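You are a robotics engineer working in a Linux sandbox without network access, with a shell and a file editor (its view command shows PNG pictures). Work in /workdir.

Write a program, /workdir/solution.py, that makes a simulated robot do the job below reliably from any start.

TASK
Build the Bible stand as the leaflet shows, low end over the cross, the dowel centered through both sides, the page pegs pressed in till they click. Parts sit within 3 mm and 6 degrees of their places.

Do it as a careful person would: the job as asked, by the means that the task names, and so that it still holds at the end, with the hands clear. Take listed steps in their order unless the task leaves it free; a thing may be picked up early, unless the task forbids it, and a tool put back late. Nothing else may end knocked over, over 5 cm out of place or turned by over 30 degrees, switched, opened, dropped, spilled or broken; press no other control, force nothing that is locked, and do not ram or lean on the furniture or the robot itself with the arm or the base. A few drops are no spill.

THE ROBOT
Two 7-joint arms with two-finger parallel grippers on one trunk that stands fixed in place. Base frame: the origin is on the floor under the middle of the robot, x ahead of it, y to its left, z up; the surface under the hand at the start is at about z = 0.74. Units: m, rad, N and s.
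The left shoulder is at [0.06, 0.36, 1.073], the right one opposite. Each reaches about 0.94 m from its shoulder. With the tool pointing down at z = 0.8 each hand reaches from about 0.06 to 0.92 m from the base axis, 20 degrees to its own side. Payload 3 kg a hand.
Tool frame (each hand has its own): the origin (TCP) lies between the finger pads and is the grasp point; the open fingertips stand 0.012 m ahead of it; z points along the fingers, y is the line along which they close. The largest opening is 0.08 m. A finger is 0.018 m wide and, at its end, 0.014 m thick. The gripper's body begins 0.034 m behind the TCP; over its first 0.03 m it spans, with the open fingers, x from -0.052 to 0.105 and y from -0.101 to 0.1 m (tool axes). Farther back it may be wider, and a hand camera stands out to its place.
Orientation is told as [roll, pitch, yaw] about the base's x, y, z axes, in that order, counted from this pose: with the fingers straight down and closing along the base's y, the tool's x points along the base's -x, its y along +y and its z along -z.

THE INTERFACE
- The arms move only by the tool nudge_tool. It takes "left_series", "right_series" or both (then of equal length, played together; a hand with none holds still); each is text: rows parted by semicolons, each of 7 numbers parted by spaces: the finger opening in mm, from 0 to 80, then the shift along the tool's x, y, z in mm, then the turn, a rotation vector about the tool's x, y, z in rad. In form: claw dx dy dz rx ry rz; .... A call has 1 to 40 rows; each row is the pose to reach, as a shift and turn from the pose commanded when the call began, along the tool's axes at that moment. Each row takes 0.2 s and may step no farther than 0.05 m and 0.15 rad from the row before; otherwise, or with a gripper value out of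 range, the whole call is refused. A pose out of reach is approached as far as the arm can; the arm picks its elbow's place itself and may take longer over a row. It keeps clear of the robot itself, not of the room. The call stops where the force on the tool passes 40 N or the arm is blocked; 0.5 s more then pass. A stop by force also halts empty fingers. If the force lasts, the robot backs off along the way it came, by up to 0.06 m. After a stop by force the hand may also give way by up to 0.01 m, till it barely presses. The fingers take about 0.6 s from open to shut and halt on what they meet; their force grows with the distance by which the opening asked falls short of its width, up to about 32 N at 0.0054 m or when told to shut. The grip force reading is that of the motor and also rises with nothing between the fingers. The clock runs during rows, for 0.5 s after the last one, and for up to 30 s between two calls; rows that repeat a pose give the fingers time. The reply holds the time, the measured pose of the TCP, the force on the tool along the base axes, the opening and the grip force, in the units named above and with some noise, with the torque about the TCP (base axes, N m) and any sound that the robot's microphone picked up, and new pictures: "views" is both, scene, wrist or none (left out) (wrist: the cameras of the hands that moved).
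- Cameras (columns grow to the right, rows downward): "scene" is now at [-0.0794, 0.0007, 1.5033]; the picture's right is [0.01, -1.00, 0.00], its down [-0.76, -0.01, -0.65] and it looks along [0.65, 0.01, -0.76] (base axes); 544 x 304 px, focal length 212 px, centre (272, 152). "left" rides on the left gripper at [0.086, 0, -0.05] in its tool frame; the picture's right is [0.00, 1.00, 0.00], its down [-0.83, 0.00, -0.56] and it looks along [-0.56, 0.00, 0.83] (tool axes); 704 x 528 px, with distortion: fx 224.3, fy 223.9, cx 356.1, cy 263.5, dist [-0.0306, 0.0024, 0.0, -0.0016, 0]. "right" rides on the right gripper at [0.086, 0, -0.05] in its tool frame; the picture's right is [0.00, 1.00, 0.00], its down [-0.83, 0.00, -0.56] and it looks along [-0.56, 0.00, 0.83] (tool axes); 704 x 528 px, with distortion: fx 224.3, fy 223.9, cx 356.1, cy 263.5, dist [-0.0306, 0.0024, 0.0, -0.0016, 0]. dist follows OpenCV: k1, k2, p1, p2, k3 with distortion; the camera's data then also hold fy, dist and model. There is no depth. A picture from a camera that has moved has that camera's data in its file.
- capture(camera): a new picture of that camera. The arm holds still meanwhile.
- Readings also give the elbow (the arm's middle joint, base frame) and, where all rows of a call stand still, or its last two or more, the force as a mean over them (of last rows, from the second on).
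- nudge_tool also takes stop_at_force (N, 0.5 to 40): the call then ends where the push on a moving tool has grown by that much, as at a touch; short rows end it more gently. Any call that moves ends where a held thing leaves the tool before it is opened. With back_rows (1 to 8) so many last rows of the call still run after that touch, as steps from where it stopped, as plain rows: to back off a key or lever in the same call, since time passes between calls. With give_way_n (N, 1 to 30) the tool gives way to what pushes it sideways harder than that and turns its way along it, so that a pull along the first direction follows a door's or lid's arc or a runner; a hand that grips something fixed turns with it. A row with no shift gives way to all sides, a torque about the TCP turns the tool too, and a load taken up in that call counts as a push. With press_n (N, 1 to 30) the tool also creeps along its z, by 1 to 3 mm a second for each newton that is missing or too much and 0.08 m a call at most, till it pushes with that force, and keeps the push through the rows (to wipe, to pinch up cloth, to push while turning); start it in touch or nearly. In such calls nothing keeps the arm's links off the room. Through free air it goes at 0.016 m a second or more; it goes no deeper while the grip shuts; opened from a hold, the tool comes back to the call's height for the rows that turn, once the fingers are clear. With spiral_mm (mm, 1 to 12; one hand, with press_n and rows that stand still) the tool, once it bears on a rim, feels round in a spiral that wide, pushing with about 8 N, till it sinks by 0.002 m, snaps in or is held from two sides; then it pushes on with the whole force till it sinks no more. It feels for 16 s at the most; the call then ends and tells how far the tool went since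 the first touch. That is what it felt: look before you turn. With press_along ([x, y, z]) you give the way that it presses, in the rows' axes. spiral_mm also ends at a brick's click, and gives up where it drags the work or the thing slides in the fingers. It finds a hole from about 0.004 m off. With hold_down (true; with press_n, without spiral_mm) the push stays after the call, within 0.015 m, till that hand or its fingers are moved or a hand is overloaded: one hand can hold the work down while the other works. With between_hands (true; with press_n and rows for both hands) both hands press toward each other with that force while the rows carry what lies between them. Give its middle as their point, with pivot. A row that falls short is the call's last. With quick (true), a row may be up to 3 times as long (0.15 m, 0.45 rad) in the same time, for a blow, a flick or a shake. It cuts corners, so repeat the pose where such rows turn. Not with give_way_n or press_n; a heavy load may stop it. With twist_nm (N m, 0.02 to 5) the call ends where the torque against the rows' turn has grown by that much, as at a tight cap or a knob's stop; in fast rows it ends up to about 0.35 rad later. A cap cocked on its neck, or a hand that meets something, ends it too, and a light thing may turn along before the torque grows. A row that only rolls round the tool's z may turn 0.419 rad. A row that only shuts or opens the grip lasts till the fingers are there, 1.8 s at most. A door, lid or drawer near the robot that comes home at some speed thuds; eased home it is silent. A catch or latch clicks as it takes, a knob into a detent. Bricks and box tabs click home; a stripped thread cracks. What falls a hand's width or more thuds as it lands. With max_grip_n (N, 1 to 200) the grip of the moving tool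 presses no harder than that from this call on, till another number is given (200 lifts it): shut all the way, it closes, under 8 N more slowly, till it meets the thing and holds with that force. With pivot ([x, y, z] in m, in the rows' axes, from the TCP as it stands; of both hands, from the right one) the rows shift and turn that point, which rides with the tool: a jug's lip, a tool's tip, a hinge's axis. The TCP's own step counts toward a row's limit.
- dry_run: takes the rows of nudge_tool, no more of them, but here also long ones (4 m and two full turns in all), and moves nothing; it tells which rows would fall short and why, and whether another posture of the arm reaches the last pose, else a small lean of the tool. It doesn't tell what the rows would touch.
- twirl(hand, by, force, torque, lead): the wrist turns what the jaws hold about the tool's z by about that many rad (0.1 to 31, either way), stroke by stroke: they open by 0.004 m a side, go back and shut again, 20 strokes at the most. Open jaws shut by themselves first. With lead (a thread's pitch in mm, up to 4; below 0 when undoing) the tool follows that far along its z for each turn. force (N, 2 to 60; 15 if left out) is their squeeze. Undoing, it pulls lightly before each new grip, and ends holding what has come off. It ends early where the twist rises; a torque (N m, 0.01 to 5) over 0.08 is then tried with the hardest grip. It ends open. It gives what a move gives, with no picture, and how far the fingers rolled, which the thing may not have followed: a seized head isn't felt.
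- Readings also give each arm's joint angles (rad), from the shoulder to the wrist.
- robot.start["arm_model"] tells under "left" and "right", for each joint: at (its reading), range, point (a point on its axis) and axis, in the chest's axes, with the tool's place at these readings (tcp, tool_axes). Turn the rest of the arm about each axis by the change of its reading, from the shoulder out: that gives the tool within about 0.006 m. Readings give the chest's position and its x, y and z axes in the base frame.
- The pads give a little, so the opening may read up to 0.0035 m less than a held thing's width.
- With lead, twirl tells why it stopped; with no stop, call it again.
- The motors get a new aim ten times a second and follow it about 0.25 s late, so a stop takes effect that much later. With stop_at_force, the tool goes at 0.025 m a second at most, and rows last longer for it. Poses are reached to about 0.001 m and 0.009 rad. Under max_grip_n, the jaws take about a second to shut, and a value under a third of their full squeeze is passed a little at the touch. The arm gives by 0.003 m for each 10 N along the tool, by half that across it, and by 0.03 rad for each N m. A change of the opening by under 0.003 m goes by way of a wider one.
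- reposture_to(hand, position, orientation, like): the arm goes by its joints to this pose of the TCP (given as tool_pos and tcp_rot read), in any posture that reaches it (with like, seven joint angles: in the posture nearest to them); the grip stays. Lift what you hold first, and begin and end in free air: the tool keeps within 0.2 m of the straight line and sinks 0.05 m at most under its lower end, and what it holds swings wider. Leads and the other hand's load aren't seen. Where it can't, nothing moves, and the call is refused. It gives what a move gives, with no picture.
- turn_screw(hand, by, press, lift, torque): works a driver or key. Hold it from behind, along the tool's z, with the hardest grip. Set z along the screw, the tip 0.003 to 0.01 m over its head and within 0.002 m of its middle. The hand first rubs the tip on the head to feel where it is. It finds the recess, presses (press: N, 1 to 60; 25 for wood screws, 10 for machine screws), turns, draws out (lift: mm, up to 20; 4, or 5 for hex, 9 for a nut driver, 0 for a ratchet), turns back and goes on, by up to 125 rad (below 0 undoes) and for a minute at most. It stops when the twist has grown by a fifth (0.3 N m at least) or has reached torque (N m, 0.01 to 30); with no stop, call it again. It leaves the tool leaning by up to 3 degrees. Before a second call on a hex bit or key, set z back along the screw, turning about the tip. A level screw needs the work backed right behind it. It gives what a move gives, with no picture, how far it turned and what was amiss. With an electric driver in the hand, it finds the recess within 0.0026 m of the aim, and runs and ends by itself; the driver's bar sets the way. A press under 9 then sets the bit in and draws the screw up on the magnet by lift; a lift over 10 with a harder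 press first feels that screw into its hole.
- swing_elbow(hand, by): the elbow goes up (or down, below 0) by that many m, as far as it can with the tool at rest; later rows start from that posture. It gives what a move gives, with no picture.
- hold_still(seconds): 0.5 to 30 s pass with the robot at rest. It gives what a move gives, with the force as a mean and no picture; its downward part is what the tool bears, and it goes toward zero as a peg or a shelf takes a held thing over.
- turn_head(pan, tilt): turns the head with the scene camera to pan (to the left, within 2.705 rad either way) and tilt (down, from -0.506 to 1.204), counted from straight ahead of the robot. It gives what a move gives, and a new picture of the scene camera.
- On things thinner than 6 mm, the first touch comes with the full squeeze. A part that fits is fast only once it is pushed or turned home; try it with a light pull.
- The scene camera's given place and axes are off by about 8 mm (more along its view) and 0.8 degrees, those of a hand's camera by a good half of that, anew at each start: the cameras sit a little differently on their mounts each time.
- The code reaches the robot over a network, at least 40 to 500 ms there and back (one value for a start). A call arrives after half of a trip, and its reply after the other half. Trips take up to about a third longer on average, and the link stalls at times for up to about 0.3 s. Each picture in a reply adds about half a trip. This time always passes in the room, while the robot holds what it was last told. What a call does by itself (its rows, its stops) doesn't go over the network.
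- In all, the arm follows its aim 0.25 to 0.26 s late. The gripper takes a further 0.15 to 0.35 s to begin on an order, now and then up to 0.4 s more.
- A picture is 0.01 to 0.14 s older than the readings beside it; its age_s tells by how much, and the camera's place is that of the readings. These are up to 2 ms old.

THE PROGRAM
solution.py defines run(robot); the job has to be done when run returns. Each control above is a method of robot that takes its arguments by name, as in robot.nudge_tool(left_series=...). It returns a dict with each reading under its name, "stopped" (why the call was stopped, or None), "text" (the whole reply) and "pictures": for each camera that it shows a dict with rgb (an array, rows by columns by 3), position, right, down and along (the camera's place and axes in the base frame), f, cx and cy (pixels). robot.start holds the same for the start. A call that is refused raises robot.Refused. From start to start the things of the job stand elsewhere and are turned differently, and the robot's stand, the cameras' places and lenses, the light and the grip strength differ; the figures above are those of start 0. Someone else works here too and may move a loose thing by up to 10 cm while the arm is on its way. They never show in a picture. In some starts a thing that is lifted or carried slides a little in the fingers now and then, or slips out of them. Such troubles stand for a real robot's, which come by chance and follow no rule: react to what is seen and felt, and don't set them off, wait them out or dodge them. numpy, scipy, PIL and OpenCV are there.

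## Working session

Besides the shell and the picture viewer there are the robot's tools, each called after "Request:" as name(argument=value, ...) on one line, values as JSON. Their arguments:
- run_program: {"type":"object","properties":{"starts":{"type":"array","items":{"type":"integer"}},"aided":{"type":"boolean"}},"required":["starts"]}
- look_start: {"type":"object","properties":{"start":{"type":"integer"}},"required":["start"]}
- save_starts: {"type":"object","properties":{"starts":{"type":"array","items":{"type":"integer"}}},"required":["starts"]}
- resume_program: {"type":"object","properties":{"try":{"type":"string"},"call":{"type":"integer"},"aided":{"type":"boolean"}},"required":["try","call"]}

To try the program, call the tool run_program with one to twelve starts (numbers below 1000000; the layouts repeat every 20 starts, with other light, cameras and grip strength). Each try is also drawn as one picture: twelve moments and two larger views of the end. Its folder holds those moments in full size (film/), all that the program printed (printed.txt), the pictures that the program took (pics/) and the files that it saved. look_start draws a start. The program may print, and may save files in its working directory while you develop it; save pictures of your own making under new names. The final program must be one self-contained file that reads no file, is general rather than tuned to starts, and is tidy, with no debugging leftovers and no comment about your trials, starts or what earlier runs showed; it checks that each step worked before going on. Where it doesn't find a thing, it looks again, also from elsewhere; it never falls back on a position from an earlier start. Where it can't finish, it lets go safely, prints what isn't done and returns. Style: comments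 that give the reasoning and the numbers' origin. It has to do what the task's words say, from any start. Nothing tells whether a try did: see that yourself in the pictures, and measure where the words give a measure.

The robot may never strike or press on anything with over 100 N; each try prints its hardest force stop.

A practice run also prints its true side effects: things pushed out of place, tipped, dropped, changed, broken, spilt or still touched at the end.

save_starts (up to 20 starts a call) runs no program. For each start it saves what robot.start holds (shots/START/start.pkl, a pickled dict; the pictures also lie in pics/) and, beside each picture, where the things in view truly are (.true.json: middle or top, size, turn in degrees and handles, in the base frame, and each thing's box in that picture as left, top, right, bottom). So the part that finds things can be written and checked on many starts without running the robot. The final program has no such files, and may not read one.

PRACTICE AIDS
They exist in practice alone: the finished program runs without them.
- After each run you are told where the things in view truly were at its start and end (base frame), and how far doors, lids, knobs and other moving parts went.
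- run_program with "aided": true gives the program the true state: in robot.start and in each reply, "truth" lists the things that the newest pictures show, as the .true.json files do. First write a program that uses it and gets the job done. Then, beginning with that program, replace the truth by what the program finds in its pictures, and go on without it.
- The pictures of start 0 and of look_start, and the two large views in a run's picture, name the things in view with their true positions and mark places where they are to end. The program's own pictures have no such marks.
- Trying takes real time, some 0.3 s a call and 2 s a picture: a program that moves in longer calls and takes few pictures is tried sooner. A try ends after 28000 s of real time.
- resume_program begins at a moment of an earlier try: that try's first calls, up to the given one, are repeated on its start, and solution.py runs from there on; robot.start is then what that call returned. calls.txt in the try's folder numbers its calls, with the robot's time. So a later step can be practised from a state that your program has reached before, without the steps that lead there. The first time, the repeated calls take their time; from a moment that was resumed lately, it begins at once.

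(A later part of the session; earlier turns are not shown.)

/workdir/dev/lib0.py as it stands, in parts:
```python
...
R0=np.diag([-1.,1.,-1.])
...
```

View /workdir/dev/a.png

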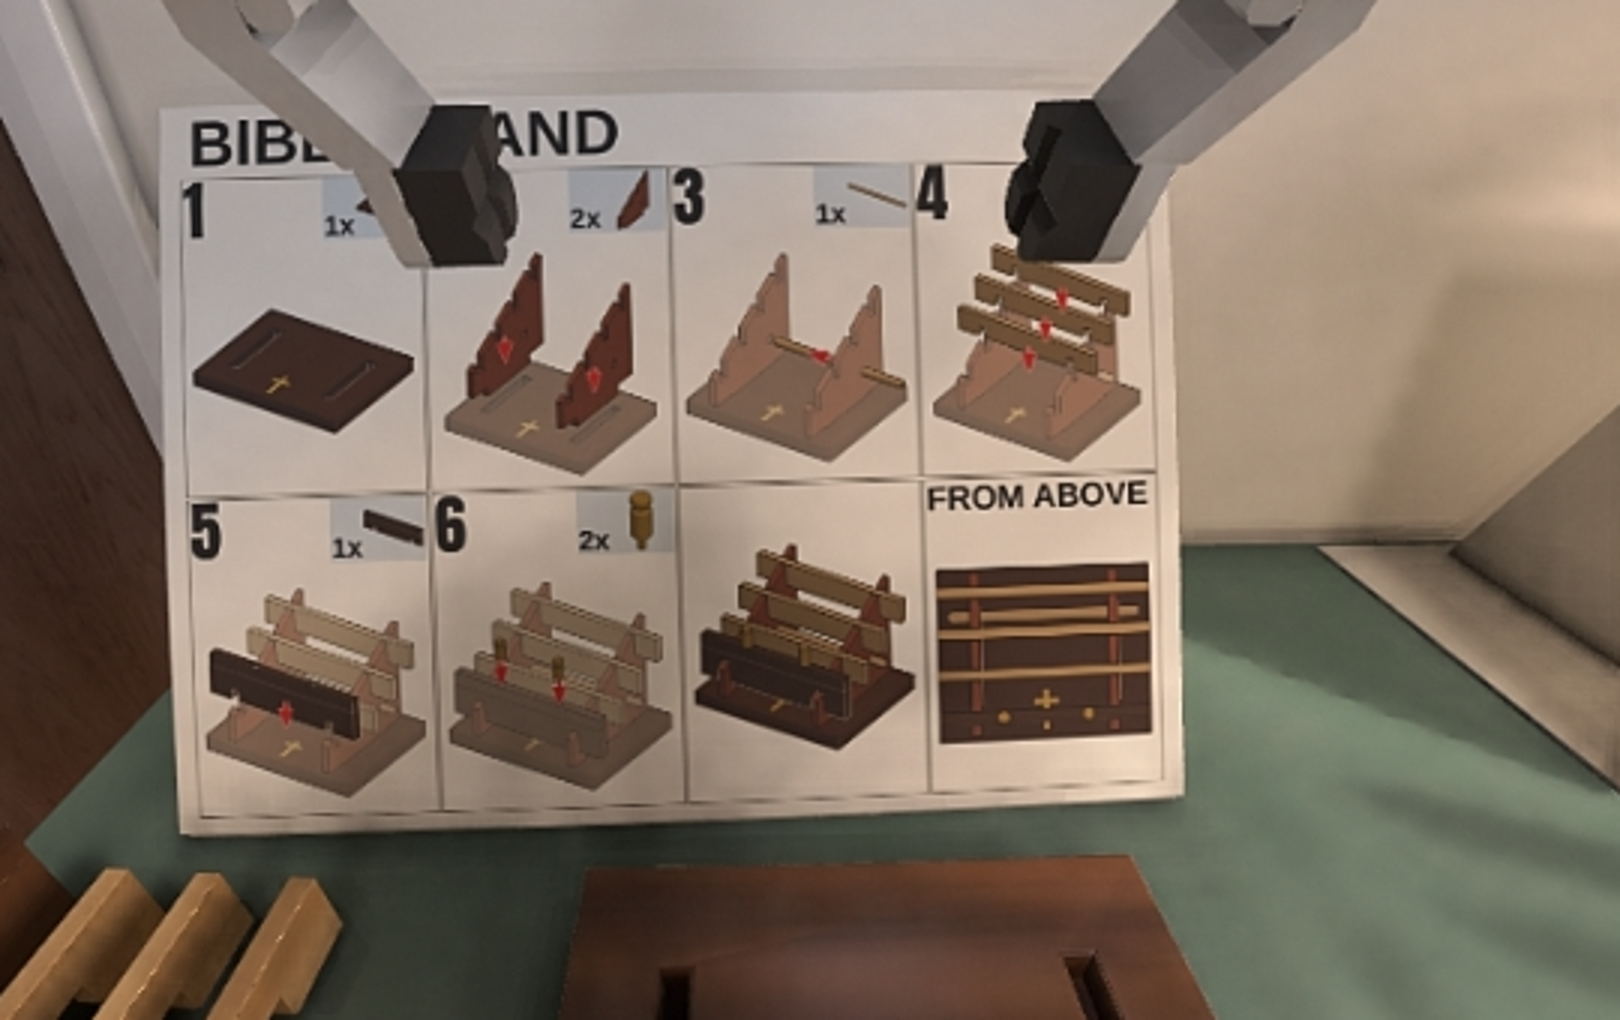

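View /workdir/dev/b.png

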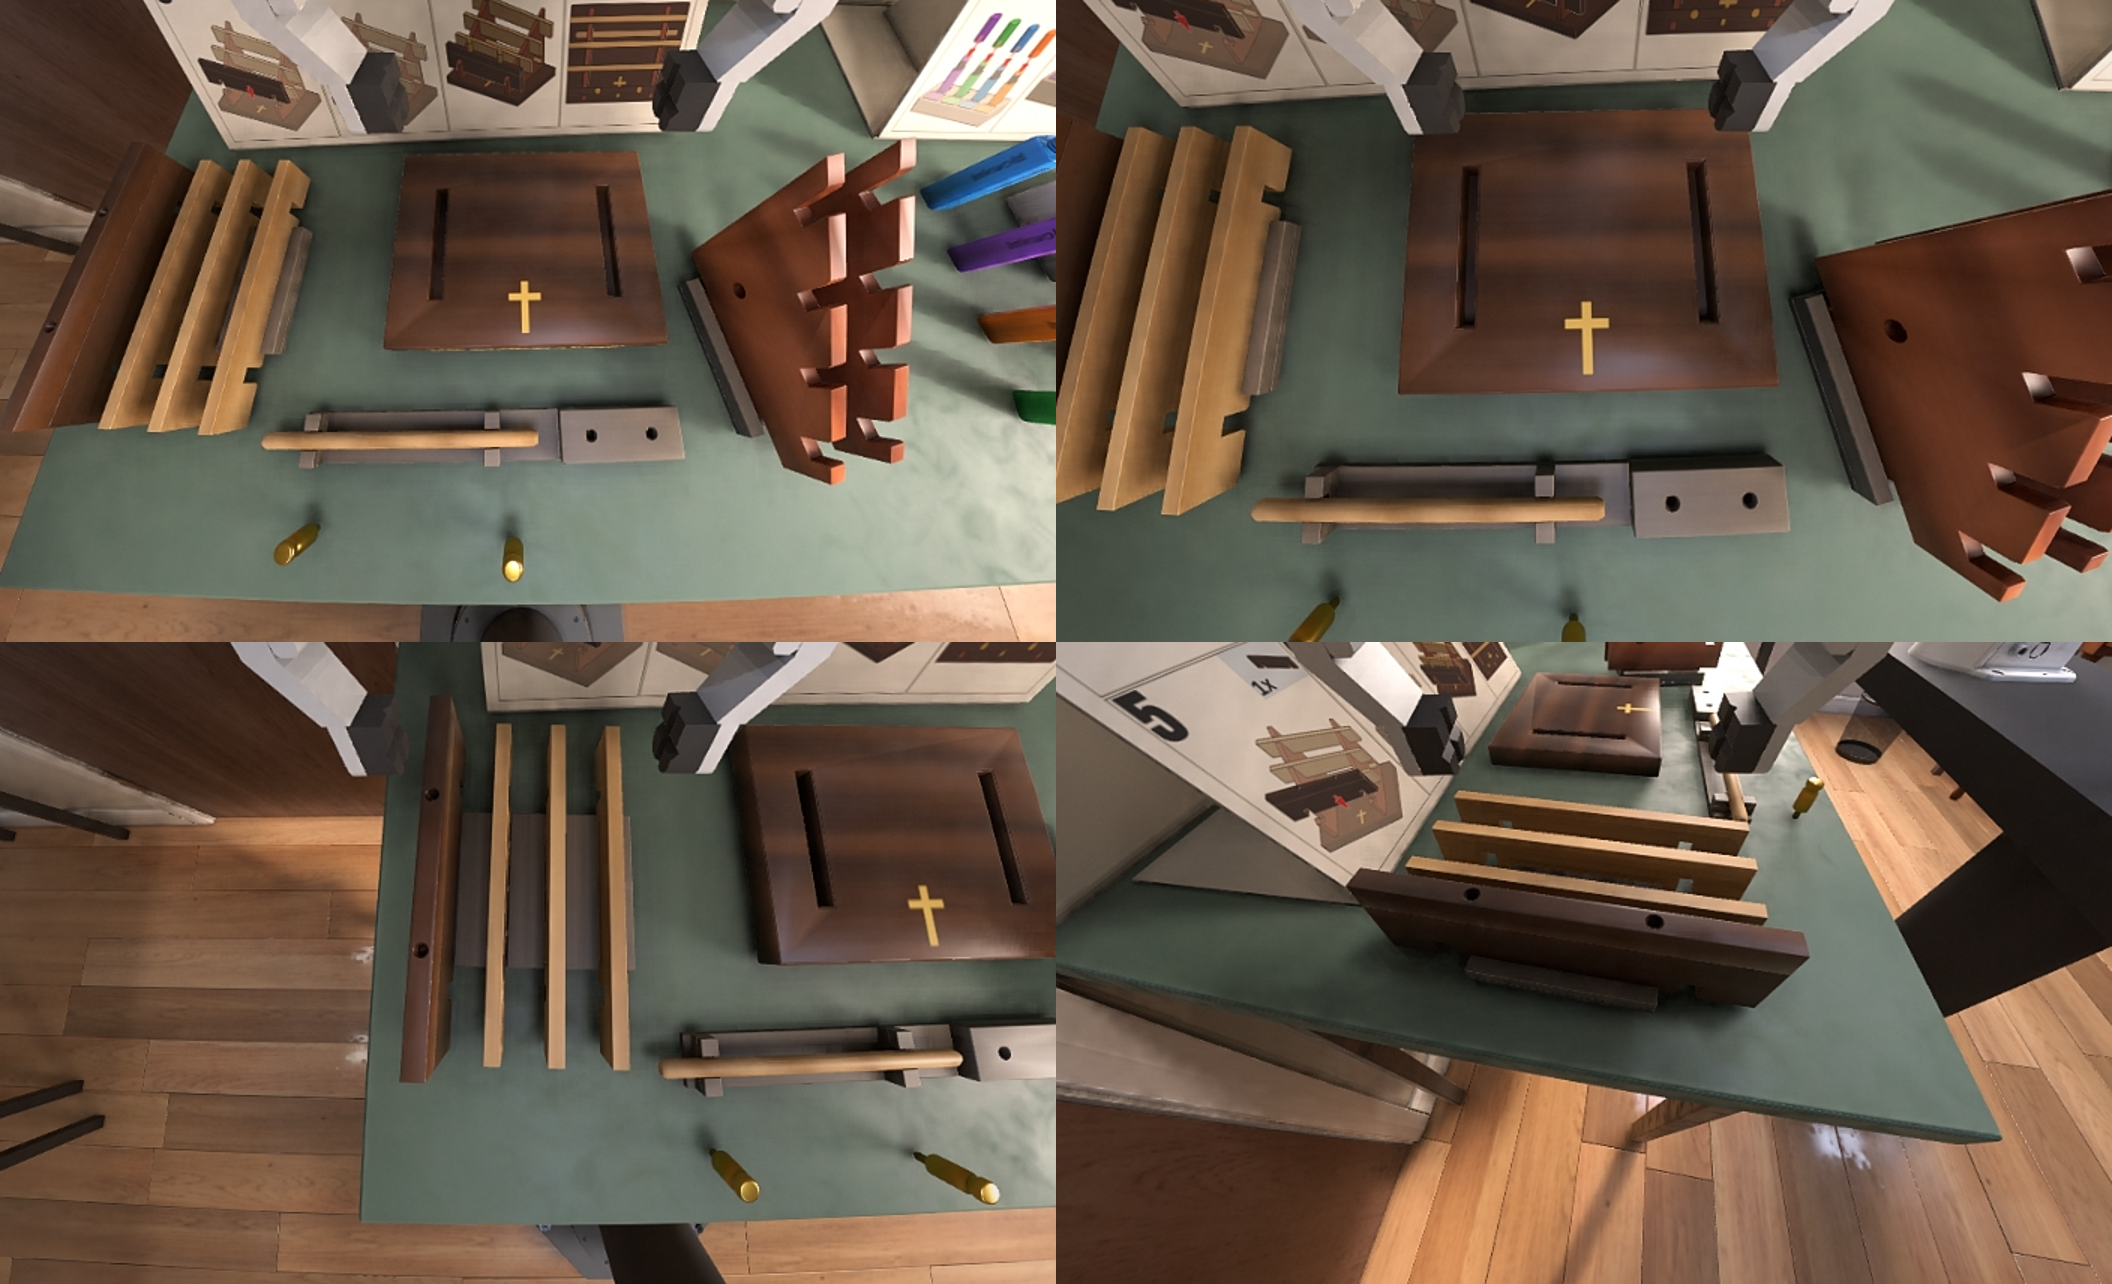

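View /workdir/dev/c.png

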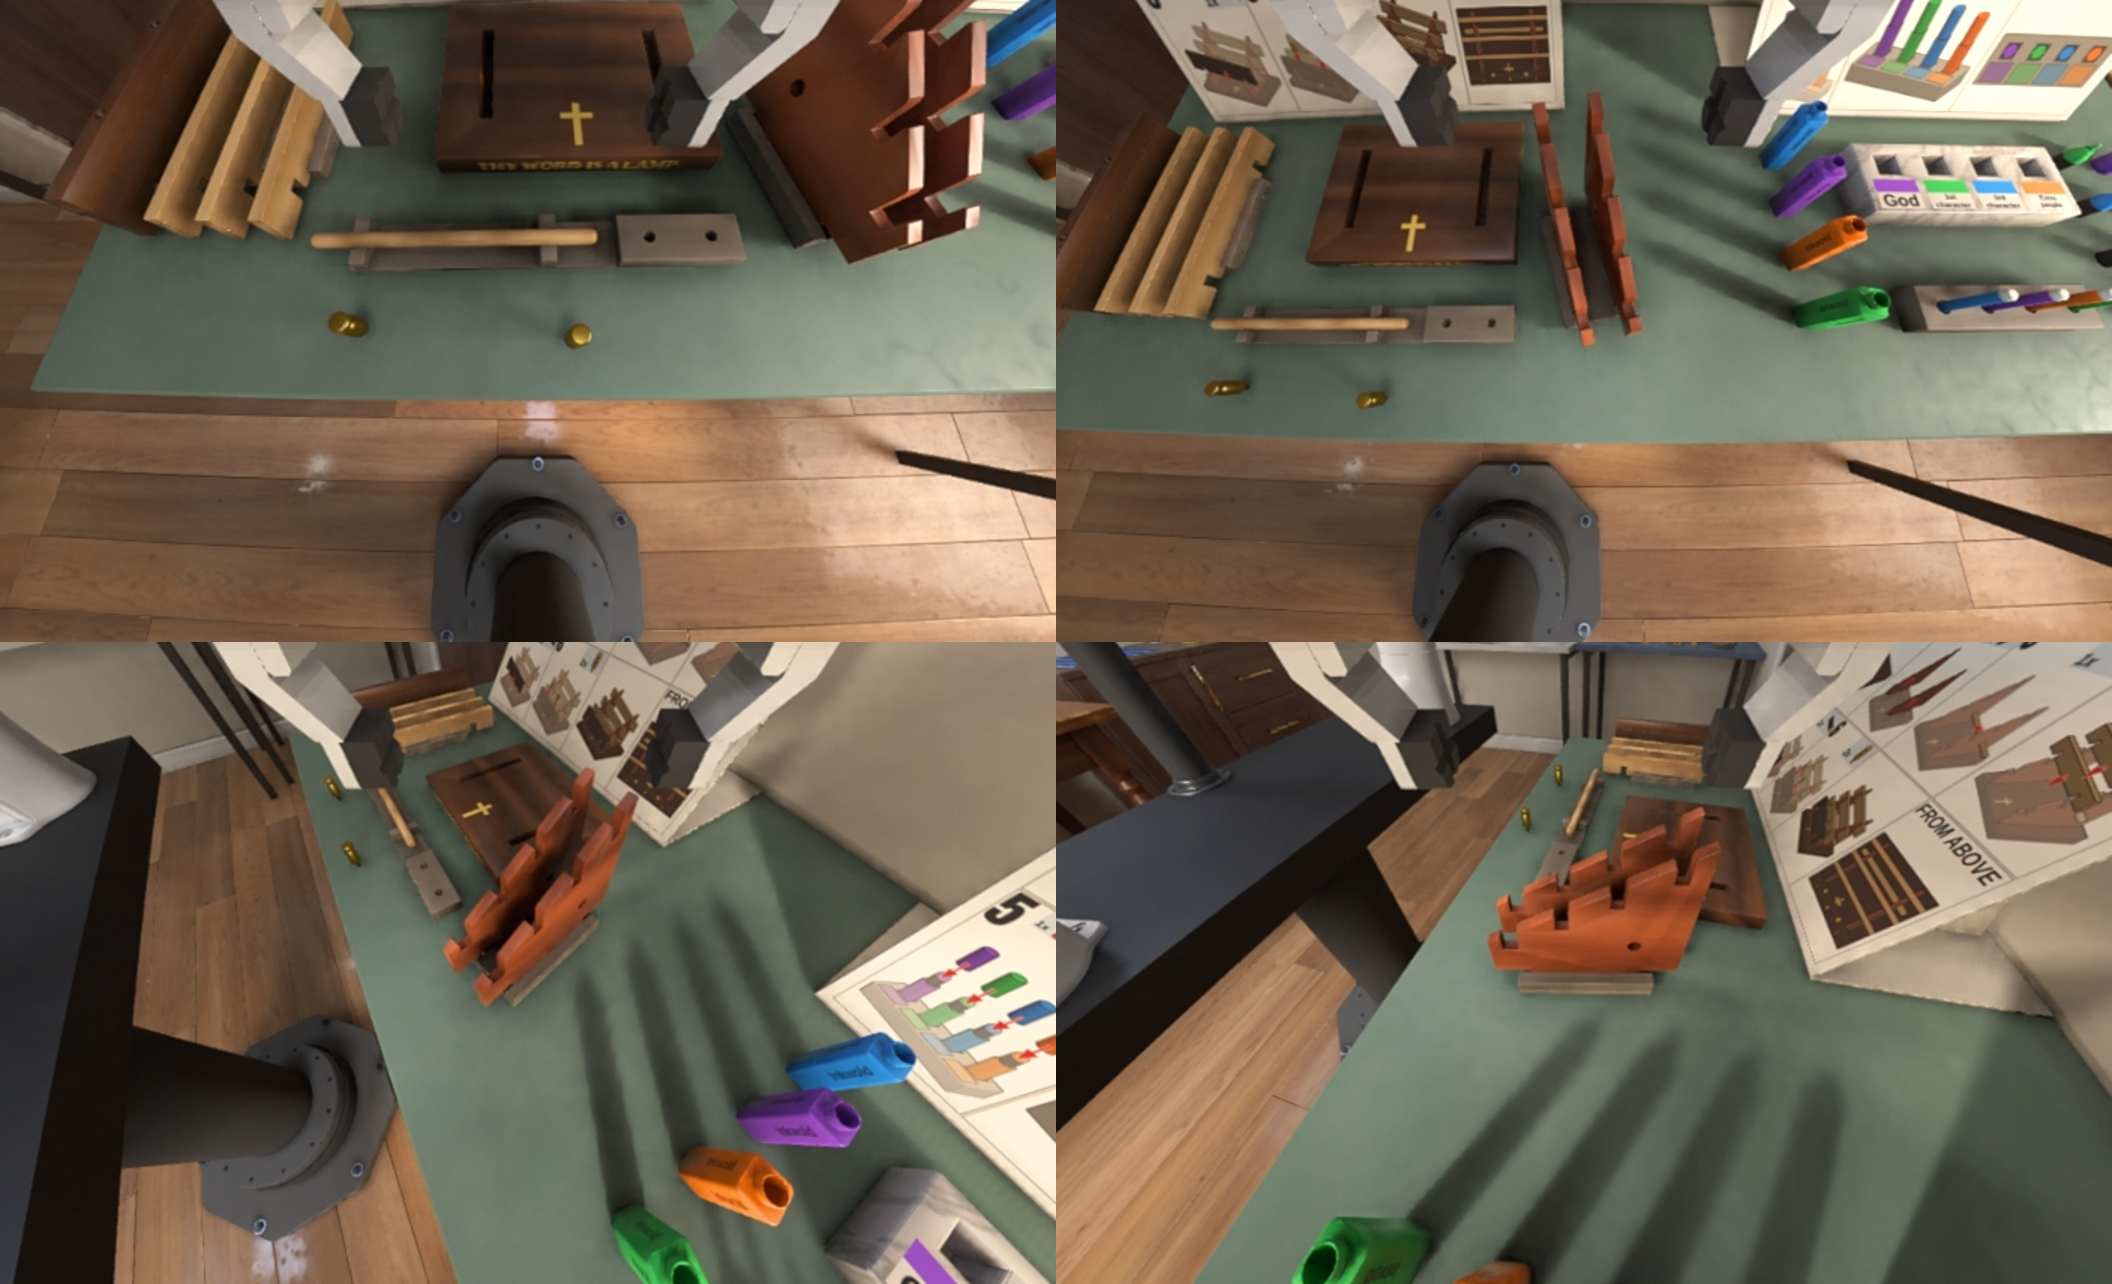

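```bash
cd /workdir; cat > dev/vis0.py <<'E'
import numpy as np, cv2, json, glob
from scipy.spatial.transform import Rotation as Rot
from scipy.optimize import least_squares
class Cam:
    def __init__(s,d,rgb,corr=None):
        s.rgb=rgb; s.d=d
        R=np.array([d['right'],d['down'],d['along']],float).T
        u,_,vt=np.linalg.svd(R); s.R0=u@vt; s.p0=np.array(d['position'],float)
        s.fx=d['f']; s.fy=d.get('fy',d['f']); s.cx=d['cx']; s.cy=d['cy']; s.dist=np.array(d.get('dist',[0]*5),float)
        s.set(np.zeros(6) if corr is None else corr)
    def set(s,c):
        s.p=s.p0+s.R0@c[:3]; s.R=s.R0@Rot.from_rotvec(c[3:6]).as_matrix()
    def proj(s,P):
        q=(np.asarray(P,float)-s.p)@s.R; z=np.maximum(q[...,2],1e-3); x=q[...,0]/z; y=q[...,1]/z
        k1,k2,p1,p2,k3=s.dist; r2=x*x+y*y; g=1+r2*(k1+r2*(k2+r2*k3))
        return np.stack([s.fx*(x*g+2*p1*x*y+p2*(r2+2*x*x))+s.cx,s.fy*(y*g+p1*(r2+2*y*y)+2*p2*x*y)+s.cy],-1)
    def ray(s,uv):
        uv=np.asarray(uv,float); xd=(uv[...,0]-s.cx)/s.fx; yd=(uv[...,1]-s.cy)/s.fy; x,y=xd.copy(),yd.copy()
        k1,k2,p1,p2,k3=s.dist
        for _ in range(12):
            r2=x*x+y*y; g=1+r2*(k1+r2*(k2+r2*k3))
            x,y=(xd-2*p1*x*y-p2*(r2+2*x*x))/g,(yd-p1*(r2+2*y*y)-2*p2*x*y)/g
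        d=np.stack([x,y,np.ones_like(x)],-1)@s.R.T
        return d/np.linalg.norm(d,axis=-1,keepdims=True)
def load(f,corr=None):
    f=f.replace('.png','').replace('.json','')
    return Cam(json.load(open(f+'.json')),cv2.imread(f+'.png')[...,::-1].copy(),corr)
def rectify(c,o,ex,ey,xr,yr,s=6,grid=10):
    xs=np.arange(xr[0]*s,xr[1]*s)/s; ys=np.arange(yr[1]*s,yr[0]*s,-1)/s
    P=np.array(o)+xs[None,:,None]*1e-3*np.array(ex)+ys[:,None,None]*1e-3*np.array(ey)
    uv=c.proj(P).astype(np.float32)
    im=cv2.remap(c.rgb,uv[...,0],uv[...,1],cv2.INTER_CUBIC)
    im=(255*(im/255.)**0.7).astype(np.uint8)
    if grid:
        ov=im.copy()
        for x in range(int(np.ceil(xr[0]/grid))*grid,int(xr[1]),grid):
            X=int((x-xr[0])*s); cv2.line(ov,(X,0),(X,im.shape[0]),(0,255,255),1); cv2.putText(im,str(x),(X+2,12),0,0.4,(255,255,0),1);cv2.putText(ov,str(x),(X+2,12),0,0.4,(255,255,0),1)
        for y in range(int(np.ceil(yr[0]/grid))*grid,int(yr[1]),grid):
            Y=int((yr[1]-y)*s); cv2.line(ov,(0,Y),(im.shape[1],Y),(0,255,255),1); cv2.putText(im,str(y),(2,Y-2),0,0.4,(255,255,0),1);cv2.putText(ov,str(y),(2,Y-2),0,0.4,(255,255,0),1)
        im=cv2.addWeighted(im,0.7,ov,0.3,0)
    return im
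def save(f,im): cv2.imwrite(f,np.ascontiguousarray(im[...,::-1]))
def sift_cal(cams,verbose=True):
    sift=cv2.SIFT_create(contrastThreshold=0.02,enable_precise_upscale=True)
    F=[]
    for c in cams:
        m=np.full(c.rgb.shape[:2],255,np.uint8); m[430:]=0; m[325:,130:280]=0; m[325:,420:570]=0
        k,d=sift.detectAndCompute(cv2.cvtColor(c.rgb,cv2.COLOR_RGB2GRAY),m); F.append((np.array([a.pt for a in k]),d))
    M=[]
    for i in range(len(cams)):
        for j in range(i):
            ms=cv2.BFMatcher().knnMatch(F[i][1],F[j][1],k=2)
            g=[(a.queryIdx,a.trainIdx) for a,b in ms if a.distance<0.75*b.distance]
            if len(g)>5 and np.linalg.norm(cams[i].p-cams[j].p)>0.02:
                g=np.array(g); M.append([i,j,F[i][0][g[:,0]],F[j][0][g[:,1]]])
    def res(c,split=False):
        for k in cams:k.set(c)
        out=[]
        for i,j,a,b in M:
            ra,rb=cams[i].ray(a),cams[j].ray(b); t=cams[i].p-cams[j].p
            na=np.cross(t,rb); nb=np.cross(t,ra)
            out.append(224*np.sum(ra*na,1)/np.sqrt(np.sum(na*na,1)+np.sum(nb*nb,1)+1e-12))
        return out if split else np.concatenate(out)
    c=np.zeros(6)
    for th in (6,2,1):
        for m,r in zip(M,res(c,True)):
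            k=np.abs(r)<th; m[2]=m[2][k]; m[3]=m[3][k]
        o=least_squares(res,c,loss='cauchy',f_scale=th/3,x_scale=[.005]*3+[.01]*3); c=o.x
    r=res(c); sd=np.sqrt(np.diag(np.linalg.inv(o.jac.T@o.jac)))*r.std()
    if verbose: print(len(r),'rms',r.std(),np.round(c*1000,2),np.round(sd*1000,2))
    return c
E
cat > dev/t1.py <<'E'
import sys; sys.path.insert(0,'dev')
from vis0 import *
P='runs/003_start0/pics/'
C={}
for h in ('left','right'):
    cams=[load(f) for f in sorted(glob.glob(P+'*_%s.png'%h))]
    C[h]=sift_cal(cams)
np.save('dev/c0.npy',[C['left'],C['right']])
a=np.radians(14); ex=np.array([np.cos(a),np.sin(a),0]); n=np.array([-np.sin(a),np.cos(a),0])
c=load(P+'031_right',C['right'])
im1=rectify(c,np.array([.562,-.195,.745])-n*.0045,ex,[0,0,1],(-90,90),(-10,150),5)
c=load(P+'013_left',C['left'])
a=np.radians(1); ex=np.array([np.cos(a),np.sin(a),0]); n=np.array([-np.sin(a),np.cos(a),0])
im2=rectify(c,[.636,-.007,.762],-n,ex,(-110,110),(-90,90),5)
M=np.zeros((900,2000,3),np.uint8); M[:800,:900]=im1; M[:,900:]=im2
save('dev/a.png',M)
E
python3 dev/t1.py
```

```text
1073 rms 0.2728724140415644 [ 4.58 -3.11 -6.68 -1.12 -1.28  6.78] [0.27 0.31 0.11 0.3  0.39 0.21]
369 rms 0.2971805643055012 [ 1.3   0.13 -7.99 -9.76  0.3   1.  ] [0.25 0.44 0.43 0.81 0.78 0.82]
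```

View /workdir/dev/a.png

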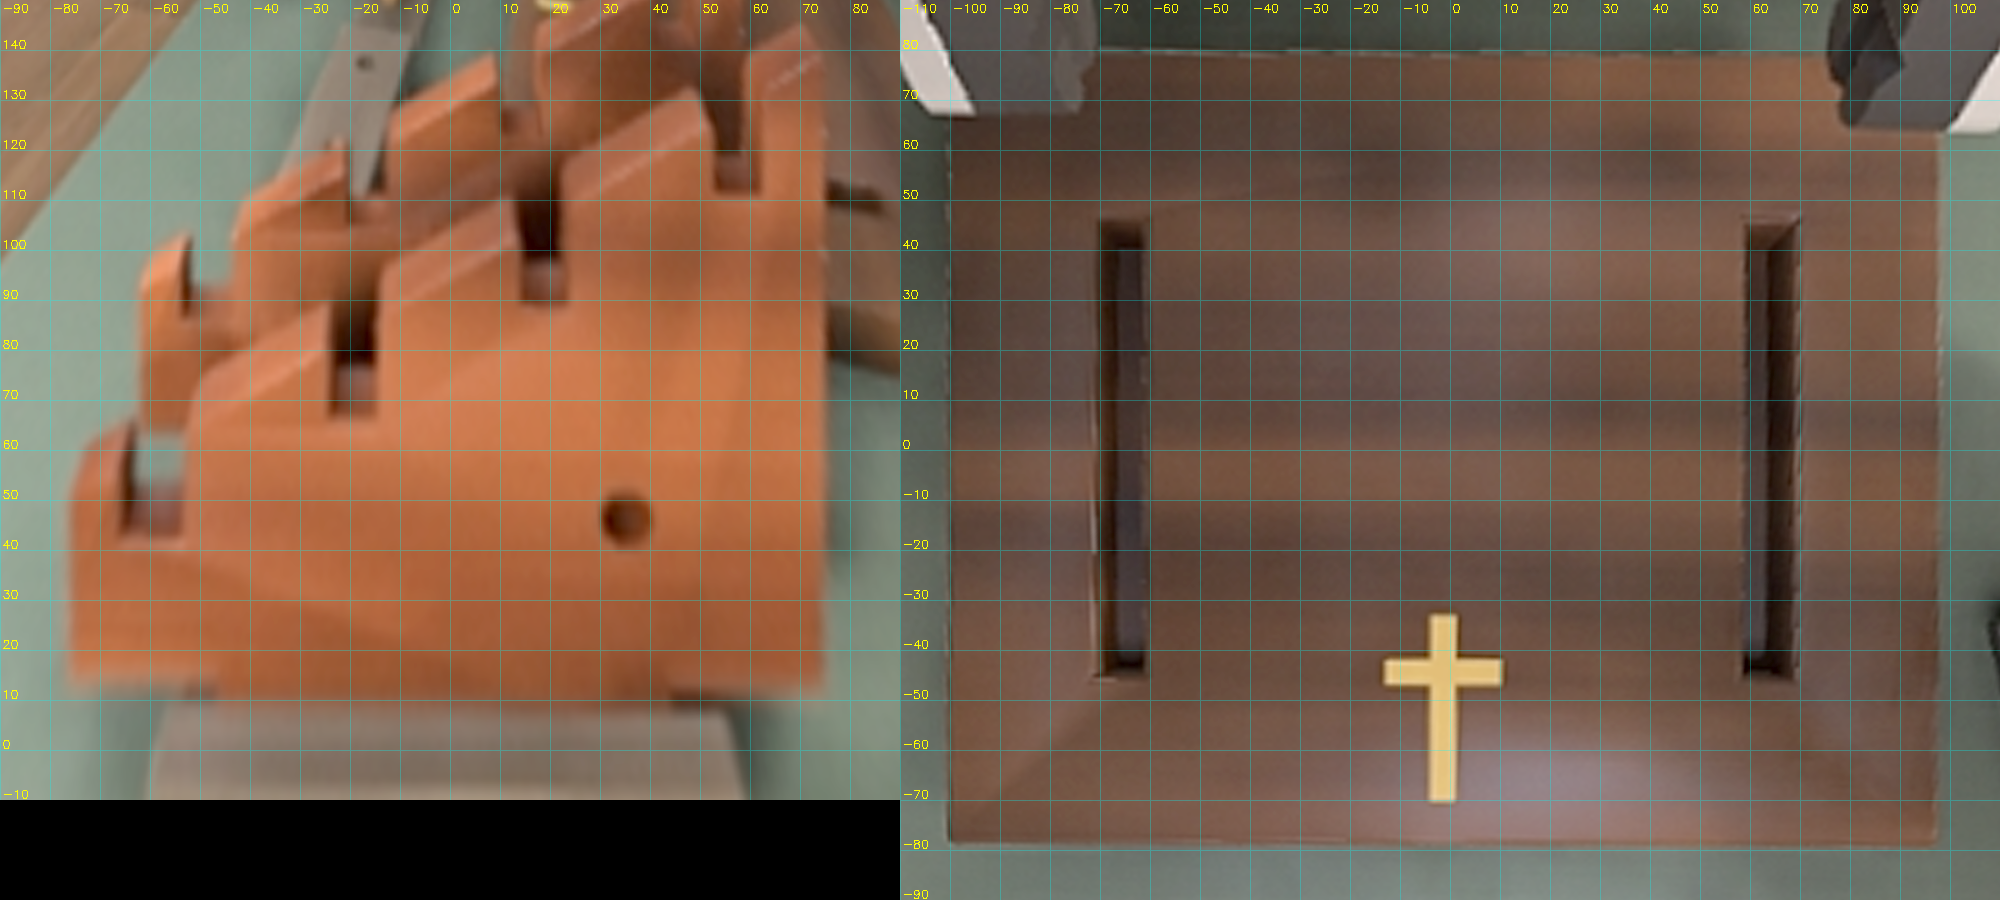

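```bash
cd /workdir; python3 - <<'E'
import json
for s in range(20):
    seen={}
    for c in ['scene','left','right']:
        for t in json.load(open(f'shots/{s}/pics/000_{c}.true.json'))['things']:
            if 'yaw' in t and not any(k in t['name'] for k in ('rail','stand side','ledge','dowel','peg','side holder','bible')): seen[t['name']]=t
    p=seen.pop('stand plinth')['centre']
    print(s,p[:2],[(k[:3]+k.split()[-1][:4],[round(1000*(v['centre'][i]-p[i])) for i in (0,1)],v['foot_top_z'][1]) for k,v in seen.items()][:5])
E
cat > dev/lib0.py <<'E'
import numpy as np, cv2, pickle, time
from scipy.spatial.transform import Rotation as Rot
R0=np.diag([-1.,1.,-1.])
def rpy2R(r): return Rot.from_euler('xyz',r).as_matrix()@R0
def R2rpy(R): return Rot.from_matrix(R@R0.T).as_euler('xyz')
def Rz(a): return Rot.from_rotvec([0,0,a]).as_matrix()
def Ry(a): return Rot.from_rotvec([0,a,0]).as_matrix()
def Rx(a): return Rot.from_rotvec([a,0,0]).as_matrix()
CAMP=np.array([0.086,0,-0.05]); CAMA=np.array([-0.5625,0,0.8268])
D=np.radians
A=np.array
class Bot:
    def __init__(s,robot):
        s.r=robot; s.last=robot.start; s.open={'left':80,'right':80}; s.n=0
        s.cmd={h:s.pose(h) for h in s.open}
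    def pose(s,h): return np.array(s.last[h+'_tool_pos']),rpy2R(s.last[h+'_tcp_rot'])
    def rows(s,h,wps,step=0.04,rstep=0.13):
        p0,Q0=s.cmd[h]; p,Q=p0,Q0; out=[]
        for (p1,Q1,o) in wps:
            rv=Rot.from_matrix(Q.T@Q1).as_rotvec()
            n=max(1,int(np.ceil(max(np.linalg.norm(p1-p)/step,np.linalg.norm(rv)/rstep))))
            for i in range(1,n+1):
                pi=p+(p1-p)*i/n; Qi=Q@Rot.from_rotvec(rv*i/n).as_matrix()
                out.append([o,*(Q0.T@(pi-p0)*1000),*Rot.from_matrix(Q0.T@Qi).as_rotvec()])
            p,Q=p1,Q1
        return out
    def fmt(s,rows): return '; '.join('%.1f %.2f %.2f %.2f %.4f %.4f %.4f'%tuple(r) for r in rows)
    def move(s,h,p=None,Q=None,o=None,step=0.04,rstep=0.13,hold=2,**kw):
        p0,Q0=s.cmd[h]
        p=p0 if p is None else np.array(p,float); Q=Q0 if Q is None else Q
        if o is not None: s.open[h]=o
        rows=s.rows(h,[(p,Q,s.open[h])],step,rstep)
        rows+= [rows[-1]]*hold
        s.last=s.r.nudge_tool(**{h+'_series':s.fmt(rows[:40])},views='none',**kw)
        a,B=s.pose(h)
        s.cmd[h]=(p,Q) if not s.last['stopped'] and np.linalg.norm(a-p)<0.008 else (a,B)
        extra=[l for l in s.last['text'].split('\n') if not l.startswith(('t:','left_','right_','chest','head','left joints','right joints'))]
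        print('move',h,np.round(p,4),'err',np.round((a-p)*1000,1),np.round(Rot.from_matrix(B@Q.T).as_rotvec(),3),'F',s.last[h+'_wrist_force'],'w',s.last[h+'_gripper_width'],s.last[h+'_gripper_force'],'t',s.last['t'],s.last['stopped'] or '',extra or '')
        return s.last
    def rel(s,h,d,**kw): return s.move(h,s.cmd[h][0]+np.array(d),**kw)
    def snap(s,h,tag=''):
        r=s.r.capture(camera=h); s.n+=1
        r=dict(r); r['state']={k:v for k,v in s.last.items() if k!='pictures'}
        pickle.dump(r,open('snap_%03d_%s.pkl'%(s.n,tag),'wb'))
        return r
    def look(s,h,target,dist,yaw,elev,tag=''):
        pitch=elev-np.arctan2(0.8268,0.5625)
        Q=Rz(yaw)@Ry(pitch)@R0
        c=np.array(target)-dist*(Q@CAMA)
        s.move(h,c-Q@CAMP,Q)
        return s.snap(h,tag)
E
cat > dev/e2.py <<'E'
def run(robot):
    b=Bot(robot)
    b.move('left',[0.45,0.35,1.08],R0)
    for yaw,el,d in ((0,70,.22),(60,60,.25),(-30,60,.25),(90,75,.22)):
        b.look('right',[0.62,-0.007,0.76],d,D(yaw),D(el),'calR')
    b.move('right',[0.5,-0.2,1.0],R0,o=22)
    a=D(14); ex=A([np.cos(a),np.sin(a),0]); Z=A([0,0,1.])
    Q=Rz(a)@Ry(-D(31))@R0
    g=A([.553,-.158,.745])+0.008*ex+0.076*Z
    b.move('right',g-0.06*Q[:,2],Q); b.snap('right','pre')
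    b.move('right',g,Q,step=0.015,stop_at_force=8); b.snap('right','at')
    b.move('right',o=0,hold=4); b.snap('right','shut')
    b.rel('right',[0,0,.01],step=0.005)
    b.rel('right',[0,0,.12]); b.snap('right','lift')
    Q=Ry(-D(31))@R0
    b.move('right',[0.5,-0.10,0.98],Q)
    for d,el in ((0.16,15),(0.22,10),(0.20,-5)):
        b.look('left',[0.5,-0.10,0.95],d+0.04,D(-90),D(el),'side')
    b.look('left',[0.45,-0.10,1.03],0.3,D(-90),D(5),'grip')
    b.move('left',[0.45,0.35,1.08],R0)
    b.move('right',[0.5,-0.10,1.0],Rz(D(90))@R0)
    b.look('left',[0.5,-0.10,1.03],0.33,D(-90),D(5),'grip')
    b.move('left',[0.45,0.35,1.08],R0)
    b.move('right',g+0.1*Z,Rz(a)@Ry(-D(31))@R0)
    b.move('right',g+0.02*Z)
    b.move('right',g,step=0.005,stop_at_force=5)
    b.move('right',o=22,hold=3)
    b.rel('right',[-0.03,0,.15]); b.move('right',[0.45,-0.35,1.08],R0,o=80)
    for yaw,el,d in ((0,70,.22),(-60,60,.25),(30,60,.25),(-90,75,.22)):
        b.look('left',[0.62,-0.007,0.76],d,D(yaw),D(el),'calL')
    for name,c,zt in (('rail',A([.602,.190,0]),.769),('ledge',A([.604,.292,0]),.790)):
        Q=Rz(D(-1))@R0; g=c+zt*Z
        b.move('left',g+0.15*Z,Q,o=20); b.move('left',g+0.04*Z); b.snap('left','pre')
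        b.move('left',g,step=0.015,stop_at_force=8); b.snap('left','at')
        b.move('left',o=0,hold=4); b.rel('left',[0,0,.01],step=.005); b.rel('left',[0,0,.15]); b.snap('left','lift')
        b.move('left',[0.5,0.10,0.98],R0)
        for d,el in ((0.16,5),(0.20,-10)):
            b.look('right',[0.5,0.10,0.97],d,D(90),D(el),name)
        b.move('right',[0.45,-0.35,1.08],R0)
        b.move('left',g+0.15*Z,Q); b.move('left',g+0.02*Z); b.move('left',g,step=0.005,stop_at_force=5)
        b.move('left',o=20,hold=3); b.rel('left',[0,0,.15])
    g=A([.442,.129,.766])
    b.move('left',g+0.15*Z,R0,o=40); b.move('left',g+0.04*Z); b.snap('left','pre')
    b.move('left',g,step=0.015,stop_at_force=8); b.snap('left','at')
    b.move('left',o=0,hold=4); b.rel('left',[0,0,.15]); b.snap('left','lift')
    b.move('left',[0.5,0.10,0.98],Rz(D(-90))@R0)
    for d,el in ((0.16,5),(0.14,-5)):
        b.look('right',[0.5,0.10,0.96],d,D(90),D(el),'peg')
E
cat dev/lib0.py dev/e2.py > solution.py
```

```text
0 [0.636, -0.007] [('orabarr', [-71, -376], 0.826), ('grebarr', [-129, -376], 0.826), ('purbarr', [-13, -376], 0.826), ('blubarr', [45, -376], 0.826)]
1 [0.581, 0.0] [('purbarr', [-8, -383], 0.826), ('blubarr', [50, -383], 0.826), ('orabarr', [-66, -383], 0.826), ('grebarr', [-124, -383], 0.826)]
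2 [0.505, -0.033] [('purbarr', [18, -400], 0.826), ('blubarr', [76, -400], 0.826), ('orabarr', [-40, -400], 0.826), ('grebarr', [-98, -400], 0.826)]
3 [0.568, -0.067] [('purbarr', [5, -416], 0.826), ('orabarr', [-53, -416], 0.826), ('blubarr', [63, -416], 0.826), ('grebarr', [-111, -416], 0.826)]
4 [0.59, 0.079] [('blubarr', [41, -412], 0.826), ('purbarr', [-17, -412], 0.826), ('orabarr', [-75, -412], 0.826), ('grebarr', [-133, -412], 0.826)]
5 [0.471, -0.062] [('purbarr', [2, -421], 0.826)]
6 [0.527, -0.063] [('blubarr', [54, -420], 0.826), ('purbarr', [-4, -420], 0.826)]
7 [0.564, -0.092] []
8 [0.565, -0.057] [('orabarr', [-50, -426], 0.826), ('purbarr', [8, -426], 0.826), ('grebarr', [-108, -426], 0.826), ('blubarr', [66, -426], 0.826)]
9 [0.516, -0.009] [('purbarr', [7, -374], 0.826), ('blubarr', [65, -374], 0.826)]
10 [0.633, -0.007] [('grebarr', [-126, -426], 0.826), ('orabarr', [-68, -426], 0.826), ('purbarr', [-10, -426], 0.826)]
11 [0.62, -0.106] [('orabarr', [-55, -377], 0.826), ('purbarr', [3, -377], 0.826), ('grebarr', [-113, -377], 0.826)]
12 [0.482, 0.023] [('blubarr', [49, -406], 0.826), ('purbarr', [-9, -406], 0.826), ('orabarr', [-67, -406], 0.826), ('grebarr', [-125, -406], 0.826)]
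13 [0.489, 0.004] [('blubarr', [42, -437], 0.826), ('purbarr', [-16, -437], 0.826), ('orabarr', [-74, -437], 0.826)]
14 [0.527, 0.035] [('blubarr', [54, -418], 0.826), ('purbarr', [-4, -418], 0.826), ('orabarr', [-62, -418], 0.826), ('grebarr', [-120, -418], 0.826)]
15 [0.491, 0.033] [('purbarr', [-18, -416], 0.826)]
16 [0.535, 0.062] [('blubarr', [46, -395], 0.826), ('purbarr', [-12, -395], 0.826)]
17 [0.542, -0.005] [('blubarr', [39, -378], 0.826), ('purbarr', [-19, -378], 0.826), ('orabarr', [-77, -378], 0.826), ('grebarr', [-135, -378], 0.826)]
18 [0.491, -0.13] [('blubarr', [40, -403], 0.826), ('purbarr', [-18, -403], 0.826)]
19 [0.585, 0.08] [('blubarr', [46, -413], 0.826), ('purbarr', [-12, -413], 0.826)]
```

Request:
run_program(starts=[0], aided=true)

```text
start 0: the program ran to its end; ended at 185 s after 100 calls; force stops 0; side effects: bs peg1 is still touched; picture: runs/004_start0/film.png
truly, at the start (base frame, m): stand plinth middle [0.636, -0.007, 0.751], turned -89.0 degrees; sloped stand side middle [0.553, -0.158, 0.815], turned -76.0 degrees; sloped stand side middle [0.562, -0.195, 0.815], turned -76.0 degrees; notched rail middle [0.602, 0.19, 0.76], turned -1.0 degrees; notched rail middle [0.603, 0.224, 0.76], turned -1.0 degrees; notched rail middle [0.603, 0.258, 0.76], turned -1.0 degrees; book ledge middle [0.604, 0.292, 0.772], turned -1.0 degrees; long dowel middle [0.497, 0.074, 0.757], turned -89.0 degrees; page peg middle [0.437, 0.0, 0.757], turned -53.0 degrees; page peg middle [0.442, 0.129, 0.757], turned 55.0 degrees; side holder middle [0.558, -0.177, 0.748], turned 14.0 degrees; orange highlighter barrel middle [0.565, -0.383, 0.783], turned -78.0 degrees; green highlighter barrel middle [0.507, -0.383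, 0.783], turned -99.0 degrees; rail holder middle [0.603, 0.241, 0.746], turned -1.0 degrees; purple highlighter barrel middle [0.623, -0.383, 0.783], turned -84.0 degrees; blue highlighter barrel middle [0.681, -0.383, 0.783], turned -87.0 degrees
truly, at the end (base frame, m): stand plinth middle [0.636, -0.007, 0.751], turned -89.0 degrees; sloped stand side middle [0.552, -0.157, 0.815], turned -76.0 degrees; sloped stand side middle [0.562, -0.195, 0.815], turned -76.0 degrees; notched rail middle [0.602, 0.19, 0.76], turned -1.0 degrees; notched rail middle [0.603, 0.224, 0.76], turned -1.0 degrees; notched rail middle [0.603, 0.258, 0.76], turned -1.0 degrees; book ledge middle [0.605, 0.293, 0.772], turned -1.0 degrees; long dowel middle [0.497, 0.074, 0.757], turned -89.0 degrees; page peg middle [0.437, 0.0, 0.757], turned -53.0 degrees; page peg middle [0.501, 0.1, 0.972], turned -35.0 degrees; dowel rest middle [0.498, 0.017, 0.748], turned -89.0 degrees; rail holder middle [0.603, 0.242, 0.746], turned -1.0 degrees; side holder middle [0.557, -0.176, 0.748], turned 14.0 degrees; bible stand leaflet middle [0.84, 0.063, 0.873], turned -88.0 degrees
] F [-0.7, 0.3, 0.0] w 0.0202 0.1 t 130.3  
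move left [0.604 0.292 0.79 ] err [-1.3  1.7  0.6] [-0.002  0.     0.001] F [0.3, 0.5, 0.5] w 0.0202 0.1 t 133.3  
move left [0.604 0.292 0.79 ] err [-1.2  1.5  0.3] [-0.003  0.     0.001] F [0.0, -1.4, 0.2] w 0.0117 31.7 t 135.7  
move left [0.604 0.292 0.8  ] err [-0.4  1.2  0.8] [-0.002  0.     0.001] F [0.9, 0.3, -0.7] w 0.0117 32.4 t 137.4  
move left [0.604 0.292 0.95 ] err [-1.9  1.   1.3] [-0.002  0.     0.001] F [0.0, 0.5, -0.8] w 0.0117 31.6 t 139.4  
move left [0.5  0.1  0.98] err [0.3 0.3 2.6] [-0.002  0.002  0.005] F [0.0, 0.3, -0.5] w 0.0117 32.1 t 142.1  
move right [0.5    0.0337 1.0189] err [  1.  -10.3   6.3] [ 0.065 -0.003 -0.018] F [1.4, -30.3, 11.8] w 0.0798 0.1 t 146.1  
move right [ 0.5    -0.0161  0.9932] err [-4.5  8.7 -4.5] [-0.066  0.004  0.019] F [0.1, -0.4, -0.3] w 0.0798 0.1 t 147.9  
move right [ 0.45 -0.35  1.08] err [ 0.7 -0.5 -0.8] [ 0.007 -0.    -0.002] F [-0.3, -1.1, -0.2] w 0.0798 0.1 t 152.3  
move left [0.604 0.292 0.94 ] err [0.2 3.4 0.6] [-0.004  0.     0.008] F [1.3, -0.9, -1.4] w 0.0117 31.7 t 154.7  
move left [0.604 0.292 0.81 ] err [ 0.7  2.4 -0.2] [-0.004  0.     0.008] F [0.4, -1.2, -1.0] w 0.0117 31.7 t 156.6  
move left [0.604 0.292 0.79 ] err [-0.3  1.2  0.6] [-0.003  0.     0.001] F [-0.4, -0.3, -1.0] w 0.0117 32.0 t 158.7  
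move left [0.604 0.292 0.79 ] err [-0.2  1.2  0.6] [-0.003  0.     0.001] F [0.4, 0.5, -0.6] w 0.0199 0.1 t 161.0  
move left [0.604 0.292 0.94 ] err [-1.7  1.3  1.8] [-0.003  0.     0.001] F [1.0, 0.5, 0.3] w 0.0199 0.1 t 162.9  
move left [0.442 0.129 0.916] err [ 0.3  0.6 -2.1] [ 0.004 -0.002  0.007] F [-0.7, 0.9, 0.6] w 0.0397 0.1 t 165.2  
move left [0.442 0.129 0.806] err [ 1.3  0.1 -1.5] [0.004 0.    0.007] F [0.1, 0.0, -0.1] w 0.0397 0.0 t 167.0  
move left [0.442 0.129 0.766] err [ 0.8 -0.6 -0.9] [ 0.004 -0.002  0.007] F [-0.7, 0.9, 0.0] w 0.0397 0.0 t 170.0  
move left [0.442 0.129 0.766] err [ 0.8 -0.6 -1. ] [ 0.004 -0.002  0.007] F [-0.8, -0.1, -0.3] w 0.0106 32.5 t 172.4  
move left [0.442 0.129 0.916] err [-0.4  0.8 -1.4] [0.    0.    0.005] F [-0.3, -0.4, 0.8] w 0.0106 32.7 t 174.3  
move left [0.5  0.1  0.98] err [ 0.5 -0.1 -0.5] [0.004 0.003 0.002] F [-0.7, 0.0, -0.6] w 0.0106 32.4 t 178.6  
move right [0.5    0.0337 1.0089] err [-0.4  0.3  0.6] [-0.001  0.006  0.   ] F [0.0, -0.5, 0.1] w 0.0798 0.0 t 182.5  
move right [0.5    0.0462 0.9984] err [ 0.2 -1.1 -0.2] [0.002 0.002 0.001] F [-0.3, 0.5, 0.3] w 0.0798 0.2 t 184.4
```

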